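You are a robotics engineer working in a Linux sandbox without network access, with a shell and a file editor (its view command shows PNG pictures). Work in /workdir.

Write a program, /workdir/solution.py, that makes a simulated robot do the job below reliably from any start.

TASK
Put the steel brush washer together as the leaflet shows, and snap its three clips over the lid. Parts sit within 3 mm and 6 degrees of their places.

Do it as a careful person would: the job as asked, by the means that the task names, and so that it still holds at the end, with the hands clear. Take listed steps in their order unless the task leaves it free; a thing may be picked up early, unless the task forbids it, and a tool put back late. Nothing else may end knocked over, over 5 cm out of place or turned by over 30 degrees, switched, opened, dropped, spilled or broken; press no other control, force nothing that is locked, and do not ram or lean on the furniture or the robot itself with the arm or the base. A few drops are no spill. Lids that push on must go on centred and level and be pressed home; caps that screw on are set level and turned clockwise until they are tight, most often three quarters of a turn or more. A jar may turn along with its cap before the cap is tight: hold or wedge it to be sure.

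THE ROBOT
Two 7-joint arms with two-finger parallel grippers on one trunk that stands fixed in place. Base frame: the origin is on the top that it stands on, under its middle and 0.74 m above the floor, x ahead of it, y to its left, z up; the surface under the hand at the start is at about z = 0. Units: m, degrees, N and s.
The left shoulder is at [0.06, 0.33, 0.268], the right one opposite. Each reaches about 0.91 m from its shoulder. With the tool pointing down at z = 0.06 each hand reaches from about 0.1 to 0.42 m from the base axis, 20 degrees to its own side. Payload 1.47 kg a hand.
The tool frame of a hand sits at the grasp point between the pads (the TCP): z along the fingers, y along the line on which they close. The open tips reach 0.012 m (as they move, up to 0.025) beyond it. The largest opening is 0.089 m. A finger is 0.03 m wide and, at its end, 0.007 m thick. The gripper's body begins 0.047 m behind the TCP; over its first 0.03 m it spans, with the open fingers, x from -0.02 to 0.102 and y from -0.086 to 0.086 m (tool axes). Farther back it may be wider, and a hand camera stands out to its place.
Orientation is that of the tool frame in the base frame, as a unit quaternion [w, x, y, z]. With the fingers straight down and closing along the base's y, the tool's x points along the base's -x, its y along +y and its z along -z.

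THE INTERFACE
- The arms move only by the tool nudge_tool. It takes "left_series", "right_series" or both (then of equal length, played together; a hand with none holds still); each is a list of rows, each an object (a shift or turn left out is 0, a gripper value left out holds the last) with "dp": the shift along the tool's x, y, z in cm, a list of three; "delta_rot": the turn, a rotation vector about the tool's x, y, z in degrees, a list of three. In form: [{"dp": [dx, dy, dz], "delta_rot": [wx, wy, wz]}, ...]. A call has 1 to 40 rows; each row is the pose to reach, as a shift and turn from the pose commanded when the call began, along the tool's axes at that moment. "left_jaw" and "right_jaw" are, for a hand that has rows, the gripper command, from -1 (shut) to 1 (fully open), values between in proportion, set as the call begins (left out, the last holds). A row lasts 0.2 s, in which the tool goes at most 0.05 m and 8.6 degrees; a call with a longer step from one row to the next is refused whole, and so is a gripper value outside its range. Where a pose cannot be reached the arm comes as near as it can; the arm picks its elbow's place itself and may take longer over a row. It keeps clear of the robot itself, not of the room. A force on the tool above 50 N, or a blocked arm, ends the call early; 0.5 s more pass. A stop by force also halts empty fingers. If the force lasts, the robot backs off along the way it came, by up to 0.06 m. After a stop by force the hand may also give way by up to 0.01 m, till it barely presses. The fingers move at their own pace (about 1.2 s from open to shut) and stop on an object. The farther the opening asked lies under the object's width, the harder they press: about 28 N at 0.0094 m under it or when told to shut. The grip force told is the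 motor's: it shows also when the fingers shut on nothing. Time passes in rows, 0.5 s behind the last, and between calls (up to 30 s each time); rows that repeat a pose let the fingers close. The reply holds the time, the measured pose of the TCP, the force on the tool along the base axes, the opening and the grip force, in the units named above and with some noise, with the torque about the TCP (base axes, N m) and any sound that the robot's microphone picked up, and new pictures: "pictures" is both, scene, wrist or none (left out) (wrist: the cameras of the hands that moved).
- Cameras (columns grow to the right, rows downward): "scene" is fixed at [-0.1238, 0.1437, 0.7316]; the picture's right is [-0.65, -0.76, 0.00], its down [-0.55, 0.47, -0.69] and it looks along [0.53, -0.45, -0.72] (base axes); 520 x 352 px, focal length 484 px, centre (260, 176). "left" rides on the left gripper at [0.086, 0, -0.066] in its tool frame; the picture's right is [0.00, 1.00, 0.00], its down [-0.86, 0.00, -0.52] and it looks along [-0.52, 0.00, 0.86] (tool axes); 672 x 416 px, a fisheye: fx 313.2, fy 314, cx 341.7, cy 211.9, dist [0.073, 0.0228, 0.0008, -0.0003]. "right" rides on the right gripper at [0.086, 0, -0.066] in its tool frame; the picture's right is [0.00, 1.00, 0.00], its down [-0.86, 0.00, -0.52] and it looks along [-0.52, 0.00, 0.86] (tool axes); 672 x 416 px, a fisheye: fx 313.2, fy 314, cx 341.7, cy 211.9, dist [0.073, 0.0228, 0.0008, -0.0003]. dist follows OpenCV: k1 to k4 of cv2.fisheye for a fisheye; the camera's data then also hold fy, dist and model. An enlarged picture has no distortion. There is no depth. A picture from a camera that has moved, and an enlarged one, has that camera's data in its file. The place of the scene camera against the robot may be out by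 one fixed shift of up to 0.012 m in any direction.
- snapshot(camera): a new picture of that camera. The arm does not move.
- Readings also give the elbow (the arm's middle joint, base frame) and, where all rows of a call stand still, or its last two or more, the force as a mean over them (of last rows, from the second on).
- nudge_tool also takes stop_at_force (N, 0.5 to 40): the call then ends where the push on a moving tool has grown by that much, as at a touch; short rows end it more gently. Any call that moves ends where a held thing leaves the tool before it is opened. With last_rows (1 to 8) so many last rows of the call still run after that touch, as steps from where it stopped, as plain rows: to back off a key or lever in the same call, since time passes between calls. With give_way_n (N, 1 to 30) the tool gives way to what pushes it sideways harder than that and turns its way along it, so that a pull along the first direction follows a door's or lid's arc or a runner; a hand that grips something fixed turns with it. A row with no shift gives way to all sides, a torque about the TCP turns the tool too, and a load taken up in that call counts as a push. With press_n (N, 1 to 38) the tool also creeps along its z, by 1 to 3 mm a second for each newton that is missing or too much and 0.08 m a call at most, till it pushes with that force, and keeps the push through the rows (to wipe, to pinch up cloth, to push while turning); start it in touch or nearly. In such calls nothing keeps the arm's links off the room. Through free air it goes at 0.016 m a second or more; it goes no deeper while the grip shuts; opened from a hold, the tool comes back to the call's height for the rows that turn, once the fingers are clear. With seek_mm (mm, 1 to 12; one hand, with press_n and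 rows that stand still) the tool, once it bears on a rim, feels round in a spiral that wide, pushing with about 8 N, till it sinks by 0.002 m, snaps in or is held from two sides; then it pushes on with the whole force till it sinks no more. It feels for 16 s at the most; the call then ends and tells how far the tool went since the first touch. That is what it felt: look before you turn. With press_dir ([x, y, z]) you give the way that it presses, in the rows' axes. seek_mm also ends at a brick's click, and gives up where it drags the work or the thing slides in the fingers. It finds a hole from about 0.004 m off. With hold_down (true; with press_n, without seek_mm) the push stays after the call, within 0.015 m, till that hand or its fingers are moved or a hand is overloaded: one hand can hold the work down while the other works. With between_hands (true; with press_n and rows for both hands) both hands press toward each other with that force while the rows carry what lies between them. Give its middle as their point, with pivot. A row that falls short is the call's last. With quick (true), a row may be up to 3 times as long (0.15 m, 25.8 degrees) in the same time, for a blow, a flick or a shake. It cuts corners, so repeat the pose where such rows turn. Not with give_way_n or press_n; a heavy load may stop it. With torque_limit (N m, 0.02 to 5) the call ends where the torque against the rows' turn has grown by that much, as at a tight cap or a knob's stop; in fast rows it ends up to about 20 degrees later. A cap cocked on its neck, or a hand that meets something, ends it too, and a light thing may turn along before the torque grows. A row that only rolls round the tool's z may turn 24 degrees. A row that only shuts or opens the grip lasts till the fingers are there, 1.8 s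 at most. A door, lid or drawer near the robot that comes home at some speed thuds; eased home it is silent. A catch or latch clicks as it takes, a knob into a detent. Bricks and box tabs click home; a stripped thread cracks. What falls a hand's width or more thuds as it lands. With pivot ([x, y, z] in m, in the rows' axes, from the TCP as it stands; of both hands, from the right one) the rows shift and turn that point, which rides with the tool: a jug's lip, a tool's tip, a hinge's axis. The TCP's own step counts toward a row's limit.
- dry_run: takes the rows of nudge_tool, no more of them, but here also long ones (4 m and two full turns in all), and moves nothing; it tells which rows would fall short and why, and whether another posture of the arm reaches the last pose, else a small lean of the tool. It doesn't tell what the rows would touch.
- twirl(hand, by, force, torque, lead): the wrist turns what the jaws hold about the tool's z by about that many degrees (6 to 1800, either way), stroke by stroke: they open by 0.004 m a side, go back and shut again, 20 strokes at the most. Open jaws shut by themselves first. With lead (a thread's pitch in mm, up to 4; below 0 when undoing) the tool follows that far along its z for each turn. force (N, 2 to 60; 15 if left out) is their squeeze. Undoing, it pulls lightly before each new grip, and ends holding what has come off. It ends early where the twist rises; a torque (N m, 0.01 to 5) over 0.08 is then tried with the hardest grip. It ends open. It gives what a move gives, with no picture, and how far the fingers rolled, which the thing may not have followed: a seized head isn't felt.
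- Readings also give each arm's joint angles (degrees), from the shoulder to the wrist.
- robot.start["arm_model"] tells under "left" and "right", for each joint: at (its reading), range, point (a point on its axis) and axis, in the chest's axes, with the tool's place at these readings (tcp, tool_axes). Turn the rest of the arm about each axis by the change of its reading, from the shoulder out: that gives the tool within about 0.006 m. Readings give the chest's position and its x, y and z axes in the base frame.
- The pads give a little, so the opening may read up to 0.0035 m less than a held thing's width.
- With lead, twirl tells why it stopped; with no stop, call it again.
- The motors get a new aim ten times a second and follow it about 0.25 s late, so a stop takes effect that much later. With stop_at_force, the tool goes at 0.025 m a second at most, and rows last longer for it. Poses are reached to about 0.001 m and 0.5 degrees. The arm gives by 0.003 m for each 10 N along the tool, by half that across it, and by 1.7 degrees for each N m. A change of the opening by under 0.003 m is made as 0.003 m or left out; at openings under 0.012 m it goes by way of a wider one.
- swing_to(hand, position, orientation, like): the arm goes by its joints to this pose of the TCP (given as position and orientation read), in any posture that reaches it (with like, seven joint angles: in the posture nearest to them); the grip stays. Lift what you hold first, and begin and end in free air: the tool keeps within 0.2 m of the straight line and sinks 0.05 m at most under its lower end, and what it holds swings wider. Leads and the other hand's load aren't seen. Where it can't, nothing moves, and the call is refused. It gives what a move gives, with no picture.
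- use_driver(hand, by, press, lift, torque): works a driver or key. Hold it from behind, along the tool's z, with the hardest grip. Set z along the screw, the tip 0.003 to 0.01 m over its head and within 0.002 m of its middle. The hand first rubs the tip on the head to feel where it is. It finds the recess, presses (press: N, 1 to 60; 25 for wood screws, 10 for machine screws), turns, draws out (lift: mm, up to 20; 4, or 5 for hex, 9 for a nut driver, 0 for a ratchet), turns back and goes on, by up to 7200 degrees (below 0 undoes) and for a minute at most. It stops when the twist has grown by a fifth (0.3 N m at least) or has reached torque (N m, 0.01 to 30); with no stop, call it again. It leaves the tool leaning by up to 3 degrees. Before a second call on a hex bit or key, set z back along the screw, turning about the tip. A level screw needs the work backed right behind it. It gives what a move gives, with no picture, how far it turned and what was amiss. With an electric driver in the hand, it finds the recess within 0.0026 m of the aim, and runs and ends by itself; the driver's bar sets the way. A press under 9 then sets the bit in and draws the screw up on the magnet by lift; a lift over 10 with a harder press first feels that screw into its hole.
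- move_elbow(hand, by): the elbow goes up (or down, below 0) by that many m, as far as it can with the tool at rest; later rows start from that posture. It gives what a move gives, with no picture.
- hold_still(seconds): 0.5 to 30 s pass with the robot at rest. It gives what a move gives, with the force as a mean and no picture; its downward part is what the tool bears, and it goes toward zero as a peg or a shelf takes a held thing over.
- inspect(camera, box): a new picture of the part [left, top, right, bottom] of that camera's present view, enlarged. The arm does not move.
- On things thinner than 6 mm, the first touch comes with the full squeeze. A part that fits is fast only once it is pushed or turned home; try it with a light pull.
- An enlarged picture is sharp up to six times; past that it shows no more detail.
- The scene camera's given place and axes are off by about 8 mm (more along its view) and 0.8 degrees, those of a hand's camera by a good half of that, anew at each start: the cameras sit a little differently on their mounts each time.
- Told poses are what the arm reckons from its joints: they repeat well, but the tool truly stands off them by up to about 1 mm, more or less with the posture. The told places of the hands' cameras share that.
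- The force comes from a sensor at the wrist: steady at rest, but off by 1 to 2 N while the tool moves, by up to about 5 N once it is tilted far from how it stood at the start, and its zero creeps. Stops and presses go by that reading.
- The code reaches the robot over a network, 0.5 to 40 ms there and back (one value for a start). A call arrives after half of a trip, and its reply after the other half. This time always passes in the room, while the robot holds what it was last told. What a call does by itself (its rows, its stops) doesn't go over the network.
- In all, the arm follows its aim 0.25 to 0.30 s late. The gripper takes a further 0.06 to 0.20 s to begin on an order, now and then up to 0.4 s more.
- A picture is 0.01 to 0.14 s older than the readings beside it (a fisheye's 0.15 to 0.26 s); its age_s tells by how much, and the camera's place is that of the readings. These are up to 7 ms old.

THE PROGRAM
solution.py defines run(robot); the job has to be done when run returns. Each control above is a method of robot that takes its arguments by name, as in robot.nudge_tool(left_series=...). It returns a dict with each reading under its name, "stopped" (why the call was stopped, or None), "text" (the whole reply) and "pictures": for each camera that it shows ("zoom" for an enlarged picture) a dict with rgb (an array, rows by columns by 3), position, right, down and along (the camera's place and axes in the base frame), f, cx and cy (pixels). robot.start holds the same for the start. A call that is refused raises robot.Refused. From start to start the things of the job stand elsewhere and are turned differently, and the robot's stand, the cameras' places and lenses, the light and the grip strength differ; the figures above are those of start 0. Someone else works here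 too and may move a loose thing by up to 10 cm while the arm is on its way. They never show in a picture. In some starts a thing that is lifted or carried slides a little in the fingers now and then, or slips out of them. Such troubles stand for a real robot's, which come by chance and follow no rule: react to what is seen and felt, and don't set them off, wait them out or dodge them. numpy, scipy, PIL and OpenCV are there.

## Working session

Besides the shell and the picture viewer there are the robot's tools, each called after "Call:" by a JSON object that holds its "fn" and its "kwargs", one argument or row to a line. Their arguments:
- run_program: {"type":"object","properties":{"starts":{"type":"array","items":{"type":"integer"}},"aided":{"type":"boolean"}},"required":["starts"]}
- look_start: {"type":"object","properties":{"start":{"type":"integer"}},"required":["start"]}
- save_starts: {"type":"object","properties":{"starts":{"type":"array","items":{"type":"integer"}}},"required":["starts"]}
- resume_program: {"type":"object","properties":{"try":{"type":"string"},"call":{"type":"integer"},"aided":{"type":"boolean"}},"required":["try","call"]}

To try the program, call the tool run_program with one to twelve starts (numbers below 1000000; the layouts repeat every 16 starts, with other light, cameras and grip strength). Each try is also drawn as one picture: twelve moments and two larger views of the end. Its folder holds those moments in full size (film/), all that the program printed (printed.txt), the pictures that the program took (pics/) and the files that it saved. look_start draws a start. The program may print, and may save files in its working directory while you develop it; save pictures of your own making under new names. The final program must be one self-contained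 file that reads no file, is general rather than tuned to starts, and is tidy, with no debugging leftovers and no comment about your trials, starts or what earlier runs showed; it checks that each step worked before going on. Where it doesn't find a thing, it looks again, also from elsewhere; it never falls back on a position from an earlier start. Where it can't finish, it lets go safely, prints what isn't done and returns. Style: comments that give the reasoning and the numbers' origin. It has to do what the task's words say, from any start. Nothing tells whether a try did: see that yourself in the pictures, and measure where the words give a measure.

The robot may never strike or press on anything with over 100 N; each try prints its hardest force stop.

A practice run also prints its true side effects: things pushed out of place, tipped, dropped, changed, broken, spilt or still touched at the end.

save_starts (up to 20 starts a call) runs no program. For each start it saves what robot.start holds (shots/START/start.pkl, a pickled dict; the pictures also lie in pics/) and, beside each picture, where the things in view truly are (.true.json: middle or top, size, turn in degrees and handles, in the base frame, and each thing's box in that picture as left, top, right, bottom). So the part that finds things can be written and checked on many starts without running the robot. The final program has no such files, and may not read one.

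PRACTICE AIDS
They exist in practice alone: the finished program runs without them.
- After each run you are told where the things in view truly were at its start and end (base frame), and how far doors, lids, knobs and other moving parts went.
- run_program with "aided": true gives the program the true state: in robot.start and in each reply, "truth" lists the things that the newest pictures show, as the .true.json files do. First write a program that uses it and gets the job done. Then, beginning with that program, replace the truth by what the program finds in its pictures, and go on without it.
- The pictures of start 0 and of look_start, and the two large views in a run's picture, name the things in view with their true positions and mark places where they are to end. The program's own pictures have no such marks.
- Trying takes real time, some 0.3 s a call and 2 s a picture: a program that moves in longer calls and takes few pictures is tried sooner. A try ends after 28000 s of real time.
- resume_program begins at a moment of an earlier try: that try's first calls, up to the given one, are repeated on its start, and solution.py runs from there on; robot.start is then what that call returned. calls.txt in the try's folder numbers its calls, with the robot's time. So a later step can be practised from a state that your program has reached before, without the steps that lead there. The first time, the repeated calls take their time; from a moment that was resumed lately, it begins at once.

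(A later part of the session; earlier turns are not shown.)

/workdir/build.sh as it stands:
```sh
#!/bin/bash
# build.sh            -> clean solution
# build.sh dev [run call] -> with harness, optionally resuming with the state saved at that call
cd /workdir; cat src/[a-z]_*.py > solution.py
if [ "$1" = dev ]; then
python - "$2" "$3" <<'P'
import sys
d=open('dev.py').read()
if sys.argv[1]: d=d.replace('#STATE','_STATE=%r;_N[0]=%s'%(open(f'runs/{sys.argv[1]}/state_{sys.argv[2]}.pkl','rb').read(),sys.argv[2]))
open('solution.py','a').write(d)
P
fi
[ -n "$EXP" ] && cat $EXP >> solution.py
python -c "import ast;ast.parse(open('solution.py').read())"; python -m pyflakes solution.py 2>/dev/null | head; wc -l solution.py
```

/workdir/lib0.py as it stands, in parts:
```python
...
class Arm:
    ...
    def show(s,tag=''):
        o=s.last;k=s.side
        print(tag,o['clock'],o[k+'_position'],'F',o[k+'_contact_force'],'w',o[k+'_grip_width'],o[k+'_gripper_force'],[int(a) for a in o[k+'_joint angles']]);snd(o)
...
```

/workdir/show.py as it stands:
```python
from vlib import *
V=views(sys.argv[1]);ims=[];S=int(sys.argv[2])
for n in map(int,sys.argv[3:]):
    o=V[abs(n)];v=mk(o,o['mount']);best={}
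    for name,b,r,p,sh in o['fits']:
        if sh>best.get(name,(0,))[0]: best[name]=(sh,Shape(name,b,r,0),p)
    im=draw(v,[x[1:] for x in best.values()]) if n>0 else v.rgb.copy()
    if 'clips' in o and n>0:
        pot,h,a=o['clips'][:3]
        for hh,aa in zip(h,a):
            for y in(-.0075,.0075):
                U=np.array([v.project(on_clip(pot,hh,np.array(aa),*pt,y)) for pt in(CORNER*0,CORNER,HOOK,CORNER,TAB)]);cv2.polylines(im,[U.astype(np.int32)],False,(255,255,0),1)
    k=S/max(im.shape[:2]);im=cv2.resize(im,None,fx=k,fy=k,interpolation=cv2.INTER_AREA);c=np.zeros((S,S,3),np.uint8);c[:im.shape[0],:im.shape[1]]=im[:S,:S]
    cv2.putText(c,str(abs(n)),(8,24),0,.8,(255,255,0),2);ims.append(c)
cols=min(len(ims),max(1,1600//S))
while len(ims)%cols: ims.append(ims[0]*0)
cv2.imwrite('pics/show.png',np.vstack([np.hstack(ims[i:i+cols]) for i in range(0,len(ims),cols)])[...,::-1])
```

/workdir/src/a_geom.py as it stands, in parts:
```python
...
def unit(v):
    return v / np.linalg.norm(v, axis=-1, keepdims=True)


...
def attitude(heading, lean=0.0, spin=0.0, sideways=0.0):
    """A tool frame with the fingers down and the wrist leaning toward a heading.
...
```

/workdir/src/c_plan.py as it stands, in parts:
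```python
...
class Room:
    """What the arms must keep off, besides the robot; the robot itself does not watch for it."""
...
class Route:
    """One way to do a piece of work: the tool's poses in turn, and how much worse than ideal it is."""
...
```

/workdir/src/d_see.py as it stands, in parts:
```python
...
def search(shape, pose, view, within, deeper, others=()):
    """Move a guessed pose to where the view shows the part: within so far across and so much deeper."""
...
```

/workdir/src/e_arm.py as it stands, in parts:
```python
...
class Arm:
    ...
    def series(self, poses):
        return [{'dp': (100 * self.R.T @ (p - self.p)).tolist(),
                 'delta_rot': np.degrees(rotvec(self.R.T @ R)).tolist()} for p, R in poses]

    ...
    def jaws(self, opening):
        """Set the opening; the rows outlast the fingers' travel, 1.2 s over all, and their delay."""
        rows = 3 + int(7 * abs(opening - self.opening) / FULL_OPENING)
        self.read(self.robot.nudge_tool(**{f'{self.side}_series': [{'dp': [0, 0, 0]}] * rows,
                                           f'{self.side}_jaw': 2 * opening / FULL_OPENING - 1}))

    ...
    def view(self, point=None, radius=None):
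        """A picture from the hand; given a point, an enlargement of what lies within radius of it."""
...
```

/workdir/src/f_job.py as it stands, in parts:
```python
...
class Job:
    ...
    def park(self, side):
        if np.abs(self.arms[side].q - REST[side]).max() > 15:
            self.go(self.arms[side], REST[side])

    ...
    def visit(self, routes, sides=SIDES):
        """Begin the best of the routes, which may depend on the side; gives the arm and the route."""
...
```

Call:
{"fn": "resume_program", "kwargs": {
  "try": "025_start3",
  "call": 498,
  "aided": true
}}

```text
start 3: the program ran to its end; ended at 1416 s after 453 calls; force stops 0; side effects: none; picture: runs/027_start3/film.png
truly, at the start (base frame, m): steel brush washer middle [0.256, -0.275, 0.033], turned -85.0 degrees; sieve basket middle [0.373, -0.156, 0.025], turned -29.0 degrees; blue scrubber middle [0.191, -0.185, 0.023], turned 136.0 degrees; orange sealing ring middle [0.262, -0.45, 0.018], turned -112.0 degrees; brush washer lid middle [0.165, -0.574, 0.016], turned -30.0 degrees; draining tray middle [0.284, -0.502, 0.007], turned -112.0 degrees; brush washer leaflet middle [0.564, -0.353, 0.133], turned -90.0 degrees; three well mixing dish middle [0.327, 0.047, 0.014], turned -90.0 degrees; second toggle clip middle [0.291, -0.32, 0.033], turned to 115.0 degrees (shut 0.0, open 115.0); violet watercolour pan middle [0.257, -0.023, 0.012], turned -96.0 degrees; black watercolour pan middle [0.257, 0.026, 0.012], turned -87.0 degrees; large pan tray middle [0.265, 0.047, 0.005], turned -90.0 degrees; maroon watercolour pan middle [0.257, 0.071, 0.012], turned -92.0 degrees; forest watercolour pan middle [0.257, 0.115, 0.012], turned -97.0 degrees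; first toggle clip middle [0.204, -0.279, 0.033], turned to 115.0 degrees (shut 0.0, open 115.0); third toggle clip middle [0.283, -0.225, 0.033], turned to 115.0 degrees (shut 0.0, open 115.0)
truly, at the end (base frame, m): steel brush washer middle [0.256, -0.278, 0.033], turned -85.0 degrees; brush washer lid middle [0.259, -0.278, 0.075], turned 53.0 degrees; colour chart middle [0.584, 0.31, 0.133], turned -90.0 degrees; brush washer leaflet middle [0.565, -0.353, 0.133], turned -90.0 degrees
truly, parts that move: second toggle clip turns from 0 (shut) to 115 (open) degrees: 115 at the start, 7.2 to 115 on the way, 7.2 at the end; first toggle clip turns from 0 (shut) to 115 (open) degrees: 115 at the start, 7.1 to 115 on the way, 7.1 at the end; third toggle clip turns from 0 (shut) to 115 (open) degrees: 115 at the start, 7.2 to 115 on the way, 7.2 at the end
8.    0.   98.  124.] alone off 16 | all fine
[718] REFUSED swing_to it found no way there; nothing moved
## r [137.  10. -72.  80. -37.  97.  87.] alone off 4 | REF at 62(8-4) from 84(4-4): right hand would fall short: row 1 (row 1: the arm would meet the other arm; short by 0.041 m and 11.0 degrees; no clear posture reaches the last pose from here; it does with the tool turned by [7.0, 13.0, 0.0] degrees about the b
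[727] REFUSED swing_to it found no way there; nothing moved
alone off 8 setup2 swing refused: it found no way there; nothing moved
[736] REFUSED swing_to it found no way there; nothing moved
alone off 2 setup2 swing refused: it found no way there; nothing moved
[745] REFUSED swing_to it found no way there; nothing moved
alone off 6 setup2 swing refused: it found no way there; nothing moved
## r [ 73. -33.  -6. 114.  69.  74.   9.] alone off 238 | all fine
[790] REFUSED swing_to it found no way there; nothing moved
## r [ 159.   10.  -88.   76. -134.  -62. -162.] alone off 3 | REF at 13(9-4) from 24(9-4): right hand would fall short: row 1 (row 1: the arm would meet the other arm; short by 0.006 m and 1.0 degrees; no clear posture reaches the last pose from here; it does with the tool turned by [8.0, -4.0, -12.0] degrees about the 
[795] REFUSED swing_to it found no way there; nothing moved
## r [ 161.  -66.  -37.   71.  -88.  -24. -134.] alone REFUSED | OFF at 35(4-6) from 55(4-6): every row is in reach
[820] REFUSED swing_to it found no way there; nothing moved
alone off 190 setup2 swing refused: it found no way there; nothing moved
[835] REFUSED swing_to it found no way there; nothing moved
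## r [ 34.  22.  -0. 103. 118.  74.  91.] alone off 2 | REF at 34(5-6) from 34(5-6): every row is in reach
[850] REFUSED swing_to it found no way there; nothing moved
## r [ 90. -14. -39.  92.  29.  89. 136.] alone off 4 | REF at 49(8-4) from 65(8-4): right hand would fall short: row 1 (row 1: the arm would meet the other arm; short by 0.022 m and 3.0 degrees; no clear posture reaches the last pose from here)
[852] REFUSED swing_to it found no way there; nothing moved
setup swing refused: it found no way there; nothing moved
## r [162. -64. -34. 124. 115.  85.  66.] alone off 18 | OFF at 33(4-6) from 100(4-6): every row is in reach
[872] REFUSED swing_to it found no way there; nothing moved
setup swing refused: it found no way there; nothing moved
Not done: a clip is open by 6 degrees; a clip is open by 6 degrees; a clip is open by 7 degrees
[874] cpu 9
```

```bash
cd /workdir; grep "##\|setup" runs/027_start3/printed.txt | cut -c1-250
```

```text
## l [  10.  -27.   59.   81.  -23.   27. -105.] alone REFUSED | REF at 105(8-4) from 73(8-4): left hand would fall short: row 1 (row 1: the arm would meet the robot's body; short by 0.031 m and 7.0 degrees; no clear posture reaches the last pose fro
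## l [ -67.   56.  130.  141. -100.  -14.  -91.] alone off 26 | all fine
## l [ -47.   22.  126.  142.  -47.  -64. -135.] alone off 192 | all fine
## l [141. -83. -48. 143. 142.  16.  77.] alone off 45 | OFF at 73(9-4) from 73(9-4): every row is in reach
## l [152. -60. -77. 125.  89.  80. 154.] alone off 1 | all fine
## l [ 46. -45.  29. 128. 108.  47. 118.] alone off 1 | all fine
alone off 3 setup2 swing refused: it found no way there; nothing moved
## l [ 37.  40.  37.  57. 160. 114.  16.] alone REFUSED | all fine
## l [ 96.  32. -11.  35. 125. 126.  42.] alone REFUSED | REF at 53(6-4) from 62(6-4): left hand would fall short: row 1 (row 1: the arm would meet the robot's body; short by 0.035 m and 7.0 degrees; no clear posture reaches the last pose from here)
## l [ 75.  34.   0.  28. 106.  69.  49.] alone REFUSED | all fine
setup swing refused: it found no way there; nothing moved
setup swing refused: it found no way there; nothing moved
## r [ 117.   42. -119.   88.    0.   98.  124.] alone off 16 | all fine
## r [137.  10. -72.  80. -37.  97.  87.] alone off 4 | REF at 62(8-4) from 84(4-4): right hand would fall short: row 1 (row 1: the arm would meet the other arm; short by 0.041 m and 11.0 degrees; no clear posture reaches the last pose from here; it 
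alone off 8 setup2 swing refused: it found no way there; nothing moved
alone off 2 setup2 swing refused: it found no way there; nothing moved
alone off 6 setup2 swing refused: it found no way there; nothing moved
## r [ 73. -33.  -6. 114.  69.  74.   9.] alone off 238 | all fine
## r [ 159.   10.  -88.   76. -134.  -62. -162.] alone off 3 | REF at 13(9-4) from 24(9-4): right hand would fall short: row 1 (row 1: the arm would meet the other arm; short by 0.006 m and 1.0 degrees; no clear posture reaches the last pose from her
## r [ 161.  -66.  -37.   71.  -88.  -24. -134.] alone REFUSED | OFF at 35(4-6) from 55(4-6): every row is in reach
alone off 190 setup2 swing refused: it found no way there; nothing moved
## r [ 34.  22.  -0. 103. 118.  74.  91.] alone off 2 | REF at 34(5-6) from 34(5-6): every row is in reach
## r [ 90. -14. -39.  92.  29.  89. 136.] alone off 4 | REF at 49(8-4) from 65(8-4): right hand would fall short: row 1 (row 1: the arm would meet the other arm; short by 0.022 m and 3.0 degrees; no clear posture reaches the last pose from here)
setup swing refused: it found no way there; nothing moved
## r [162. -64. -34. 124. 115.  85.  66.] alone off 18 | OFF at 33(4-6) from 100(4-6): every row is in reach
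setup swing refused: it found no way there; nothing moved
```

```bash
cd /workdir
cat > x_body.py <<'P'

import re
def _work(s):
    for a in s.arms.values(): a.jaws(0)
    s.park('right');arm=s.arms['left']
    def probe(a,b,R):
        n=30;t=s.robot.r.dry_run(left_series=arm.series([(a+(b-a)*k/n,R) for k in range(n+1)]))['text']
        m=re.search(r'\(row (\d+): ([^;]*);',t)
        if not m: return 'free'
        p=a+(b-a)*(int(m[1])-1)/n+R[:,2]*.025
        return ('%.0f'%(1e3*p@unit(b-a)*-1))+('' if 'body' in m[2] else '?'+m[2][-9:].replace(' ','_'))
    for name,zs,lean,hd in(('front',(.12,.2,.3,.4,.5,.6,.7,.8,.9),90,0),):
      for z in zs:
        R=attitude(hd,lean if z>.25 else 60);a=np.array([.24,0,z])
        rs=[Route([(a,attitude(hd,lean if z>.25 else 60,sp)),(a-[.2,0,0],attitude(hd,lean if z>.25 else 60,sp))]) for sp in(0,180,90,-90)]
        try: arm,route=s.visit(rs,['left'])
        except Stuck as e:
            try: arm,route=s.visit([Route(r.poses[:1]) for r in rs],['left'])
            except Stuck as e: print('z',z,e);continue
        R=arm.R
        print('## z',z,[probe(np.array([.24,y,z]),np.array([-.3,y,z]),R) for y in(-.16,-.12,-.08,-.04,0,.04,.08,.12,.16)])
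    arm.view()
Job.work=_work
_rc0=Room.clearance
P
EXP=x_body.py ./build.sh dev
```

```text
1605 solution.py
```

Call:
{"fn": "run_program", "kwargs": {
  "starts": [3],
  "aided": true
}}

```text
start 3: the program ran to its end; ended at 37 s after 91 calls; force stops 0; side effects: none; picture: runs/028_start3/film.png
truly, at the start (base frame, m): steel brush washer middle [0.256, -0.275, 0.033], turned -85.0 degrees; sieve basket middle [0.373, -0.156, 0.025], turned -29.0 degrees; blue scrubber middle [0.191, -0.185, 0.023], turned 136.0 degrees; orange sealing ring middle [0.262, -0.45, 0.018], turned -112.0 degrees; brush washer lid middle [0.165, -0.574, 0.016], turned -30.0 degrees; draining tray middle [0.284, -0.502, 0.007], turned -112.0 degrees; brush washer leaflet middle [0.564, -0.353, 0.133], turned -90.0 degrees; three well mixing dish middle [0.327, 0.047, 0.014], turned -90.0 degrees; second toggle clip middle [0.291, -0.32, 0.033], turned to 115.0 degrees (shut 0.0, open 115.0); violet watercolour pan middle [0.257, -0.023, 0.012], turned -96.0 degrees; black watercolour pan middle [0.257, 0.026, 0.012], turned -87.0 degrees; large pan tray middle [0.265, 0.047, 0.005], turned -90.0 degrees; maroon watercolour pan middle [0.257, 0.071, 0.012], turned -92.0 degrees; forest watercolour pan middle [0.257, 0.115, 0.012], turned -97.0 degrees; first toggle clip middle [0.204, -0.279, 0.033], turned to 115.0 degrees (shut 0.0, open 115.0); third toggle clip middle [0.283, -0.225, 0.033], turned to 115.0 degrees (shut 0.0, open 115.0)
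truly, at the end (base frame, m): steel brush washer middle [0.256, -0.275, 0.033], turned -85.0 degrees; sieve basket middle [0.373, -0.156, 0.025], turned -29.0 degrees; blue scrubber middle [0.191, -0.185, 0.023], turned 136.0 degrees; orange sealing ring middle [0.262, -0.45, 0.018], turned -112.0 degrees; brush washer lid middle [0.165, -0.574, 0.016], turned -30.0 degrees; colour chart middle [0.584, 0.31, 0.133], turned -90.0 degrees; brush washer leaflet middle [0.564, -0.353, 0.133], turned -90.0 degrees
truly, parts that move: second toggle clip turns from 0 (shut) to 115 (open) degrees: 115 at the start, 115 to 115 on the way, 115 at the end; first toggle clip turns from 0 (shut) to 115 (open) degrees: 115 at the start, 115 to 115 on the way, 115 at the end; third toggle clip turns from 0 (shut) to 115 (open) degrees: 115 at the start, 115 to 115 on the way, 115 at the end
[5]  plan left cost 0.09 gap 97 [] [  25   28   17  112   29   91 -150]
## z 0.12 ['free', '-286', '-214', '-52', '2', '-52', 'free', 'free', '-88']
[7]  plan left cost 0.45 gap 19 [] [  16   21   26  109   29   99 -144]
## z 0.2 ['free', '-304', '-250', '-70', '-16', '-70', 'free', 'free', '-142']
[10]  plan left cost 0.07 gap 43 [] [  20   30   17   97   45  128 -138]
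## z 0.3 ['free', '-307', '-289', '-109', '-37', '-109', 'free', 'free', '-163']
[13]  plan left cost 0.04 gap 67 [] [  16   24   20   92   54  135 -126]
## z 0.4 ['free', '-325', '-307', '-127', '-73', '-127', 'free', 'free', 'free']
[16]  plan left cost 0.06 gap 67 [] [   4   23   37   84   63  137 -108]
## z 0.5 ['free', 'free', '-325', '-145', '-91', '-145', 'free', 'free', 'free']
[19]  plan left cost 0.11 gap 45 [] [ 27  21   6  69  88 148 -90]
## z 0.6 ['215?stretched', 'free', 'free', '-181', '-127', '-181', 'free', 'free', 'free']
[22]  plan left cost 0.10 gap 47 [] [ 36  31  -9  44 120 147 -60]
## z 0.7 ['215?stretched', '215?stretched', '215?stretched', '-199', '-145', '-199', 'free', 'free', 'free']
z 0.8 no arm can get there
z 0.9 no arm can get there
Not done: the basket is not in; the scrubber is not in; the ring is not in; the lid is not in; a clip is open by 115 degrees; a clip is open by 115 degrees; a clip is open by 115 degrees
[28] cpu 1
```

```bash
cd /workdir; sed -n 17,40p runs/025_start0/printed.txt | cut -c1-170; python show.py 025_start3 520 273 295 73
```

```text
[34]   fit look basket l 0.81 [ 366.4 -303.8   -0.6] tilt 1.2 err [ 0.4  2.2 -0.6] tt 0
[36]   fit look basket l 0.88 [ 366.6 -304.     0.8] tilt 0.5 err [0.6 2.  0.8] tt 0
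[36]   fit take basket l 0.67 [ 366.  -303.5   -0.6] tilt 1.8 err [ 0.   2.5 -0.6] tt 0
[44]   fit look_in_hand basket l 0.84 [ 366.9 -301.8   82.9] tilt 1.5 err [-0.1  3.2 -0.1] tt 1
[45] seat basket
[46]   fit look_in_hand basket l 0.81 [ 352.  -122.1   82.9] tilt 1.8 err [-1.   2.9 -0.1] tt 1
[46]   fit look pot l 0.81 [ 353.1 -124.3   -0. ] tilt 0.0 err [ 1.7  1.7 -0. ] tt 0
[55]   stop: stopped in row 6 (left hand): the force on the tool changed by as much as was asked; the commanded pose now lies on the row's line, as far along as th ('l', 
[59]   fit look pot l 0.79 [ 354.1 -124.7   -0.3] tilt 0.0 err [ 0.9  2.2 -0.3] tt 0
[59]   fit look_in_pot basket l 0.68 [ 353.4 -124.9   12.4] tilt 1.5 err [0.4 1.1 6.4] tt 0
[59]   fit look_in_pot basket l 0.49 [ 359.9 -131.    50.5] tilt 1.3 err [ 6.9 -5.  44.5] tt 0
[59] put_in basket
[59]  plan left cost 0.03 gap 52 [] [ 51  11   5 117  -1  52 -24]
[64]   fit look basket l 0.49 [ 351.9 -124.1   12.9] tilt 3.6 err [-1.1  1.9  6.9] tt 0
Setback: the basket is not where it was
[64] let_go
[64] locate basket
[64]  plan left cost 0.01 gap 135 [] [ 50  11   5 117  -1  52 -24]
[66]   fit look pot l 0.78 [ 354.3 -124.8   -0. ] tilt 0.0 err [ 1.   2.1 -0. ] tt 0
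[66]   fit look_in_pot basket l 0.89 [ 353.7 -124.4    5.5] tilt 0.4 err [ 0.7  1.6 -0.5] tt 0
[66]   fit look_in_pot basket l 0.42 [ 359.2 -133.9   51. ] tilt 2.5 err [ 6.2 -7.9 45. ] tt 0
[66] put_in scrubber
[66]  plan left cost 0.06 gap 60 [] [ 54   2  12 129   0  50 -54]
[71]   fit look scrubber l 0.94 [ 228.5 -120.9    0.5] tilt 0.1 err [0.5 0.1 0.5] tt 0
```

View /workdir/pics/show.png

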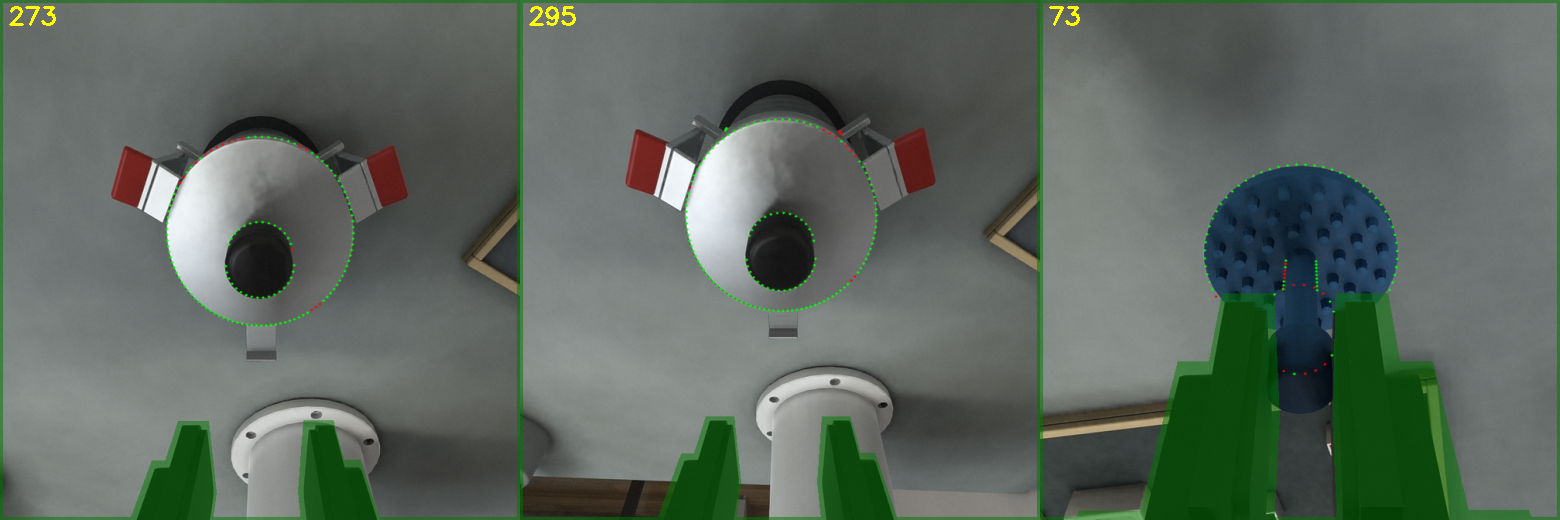

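```bash
cd /workdir; grep "fit look pot . 0\.[0-6]" runs/025_start3/printed.txt | cut -c1-120; python show.py 025_start3 520 $(grep "fit look pot l 0\.[0-5]" runs/025_start3/printed.txt | sed 's/^\[\([0-9]*\)\].*/\1/' | head -2) ; cp pics/show.png pics/a.png; python show.py 025_start0 520 59; python -c "
import cv2,numpy as np;cv2.imwrite('pics/show.png',np.hstack([cv2.imread('pics/a.png'),cv2.imread('pics/show.png')]))"
```

```text
[140]   fit look pot r 0.64 [ 259.3 -276.    -0.9] tilt 0.0 err [-2.  -0.3 -0.9] tt 0
[142]   fit look pot r 0.56 [ 259.7 -275.9   -1.2] tilt 0.0 err [-1.6 -0.2 -1.2] tt 0
[151]   fit look pot r 0.39 [ 259.7 -275.7    0.5] tilt 0.0 err [-1.6  0.   0.5] tt 0
[273]   fit look pot l 0.49 [ 259.9 -277.5    0.2] tilt 0.0 err [-0.4 -0.9  0.2] tt 0
[295]   fit look pot l 0.58 [ 259.1 -277.6   -0.3] tilt 0.0 err [-1.2 -1.  -0.3] tt 0
[317]   fit look pot l 0.58 [ 259.1 -277.7   -0.1] tilt 0.0 err [-1.1 -1.1 -0.1] tt 0
[339]   fit look pot l 0.55 [ 259.1 -277.7   -0.1] tilt 0.0 err [-1.2 -1.1 -0.1] tt 0
[361]   fit look pot l 0.57 [ 259.4 -277.6   -0.1] tilt 0.0 err [-0.9 -1.  -0.1] tt 0
[383]   fit look pot l 0.60 [ 259.4 -277.6   -0.1] tilt 0.0 err [-0.9 -1.  -0.1] tt 0
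[405]   fit look pot l 0.68 [ 259.5 -277.6   -0.5] tilt 0.0 err [-0.8 -1.  -0.5] tt 0
[417]   fit look pot l 0.62 [ 259.4 -278.3    0. ] tilt 0.0 err [-0.9 -0.7  0. ] tt 0
[439]   fit look pot l 0.59 [ 259.3 -278.1    0. ] tilt 0.0 err [-0.9 -0.5  0. ] tt 0
[474]   fit look pot l 0.69 [ 259.4 -278.7   -0.4] tilt 0.0 err [-0.8 -1.  -0.4] tt 0
[485]   fit look pot l 0.53 [ 260.  -278.7    0. ] tilt 0.0 err [-0.3 -1.1  0. ] tt 0
```

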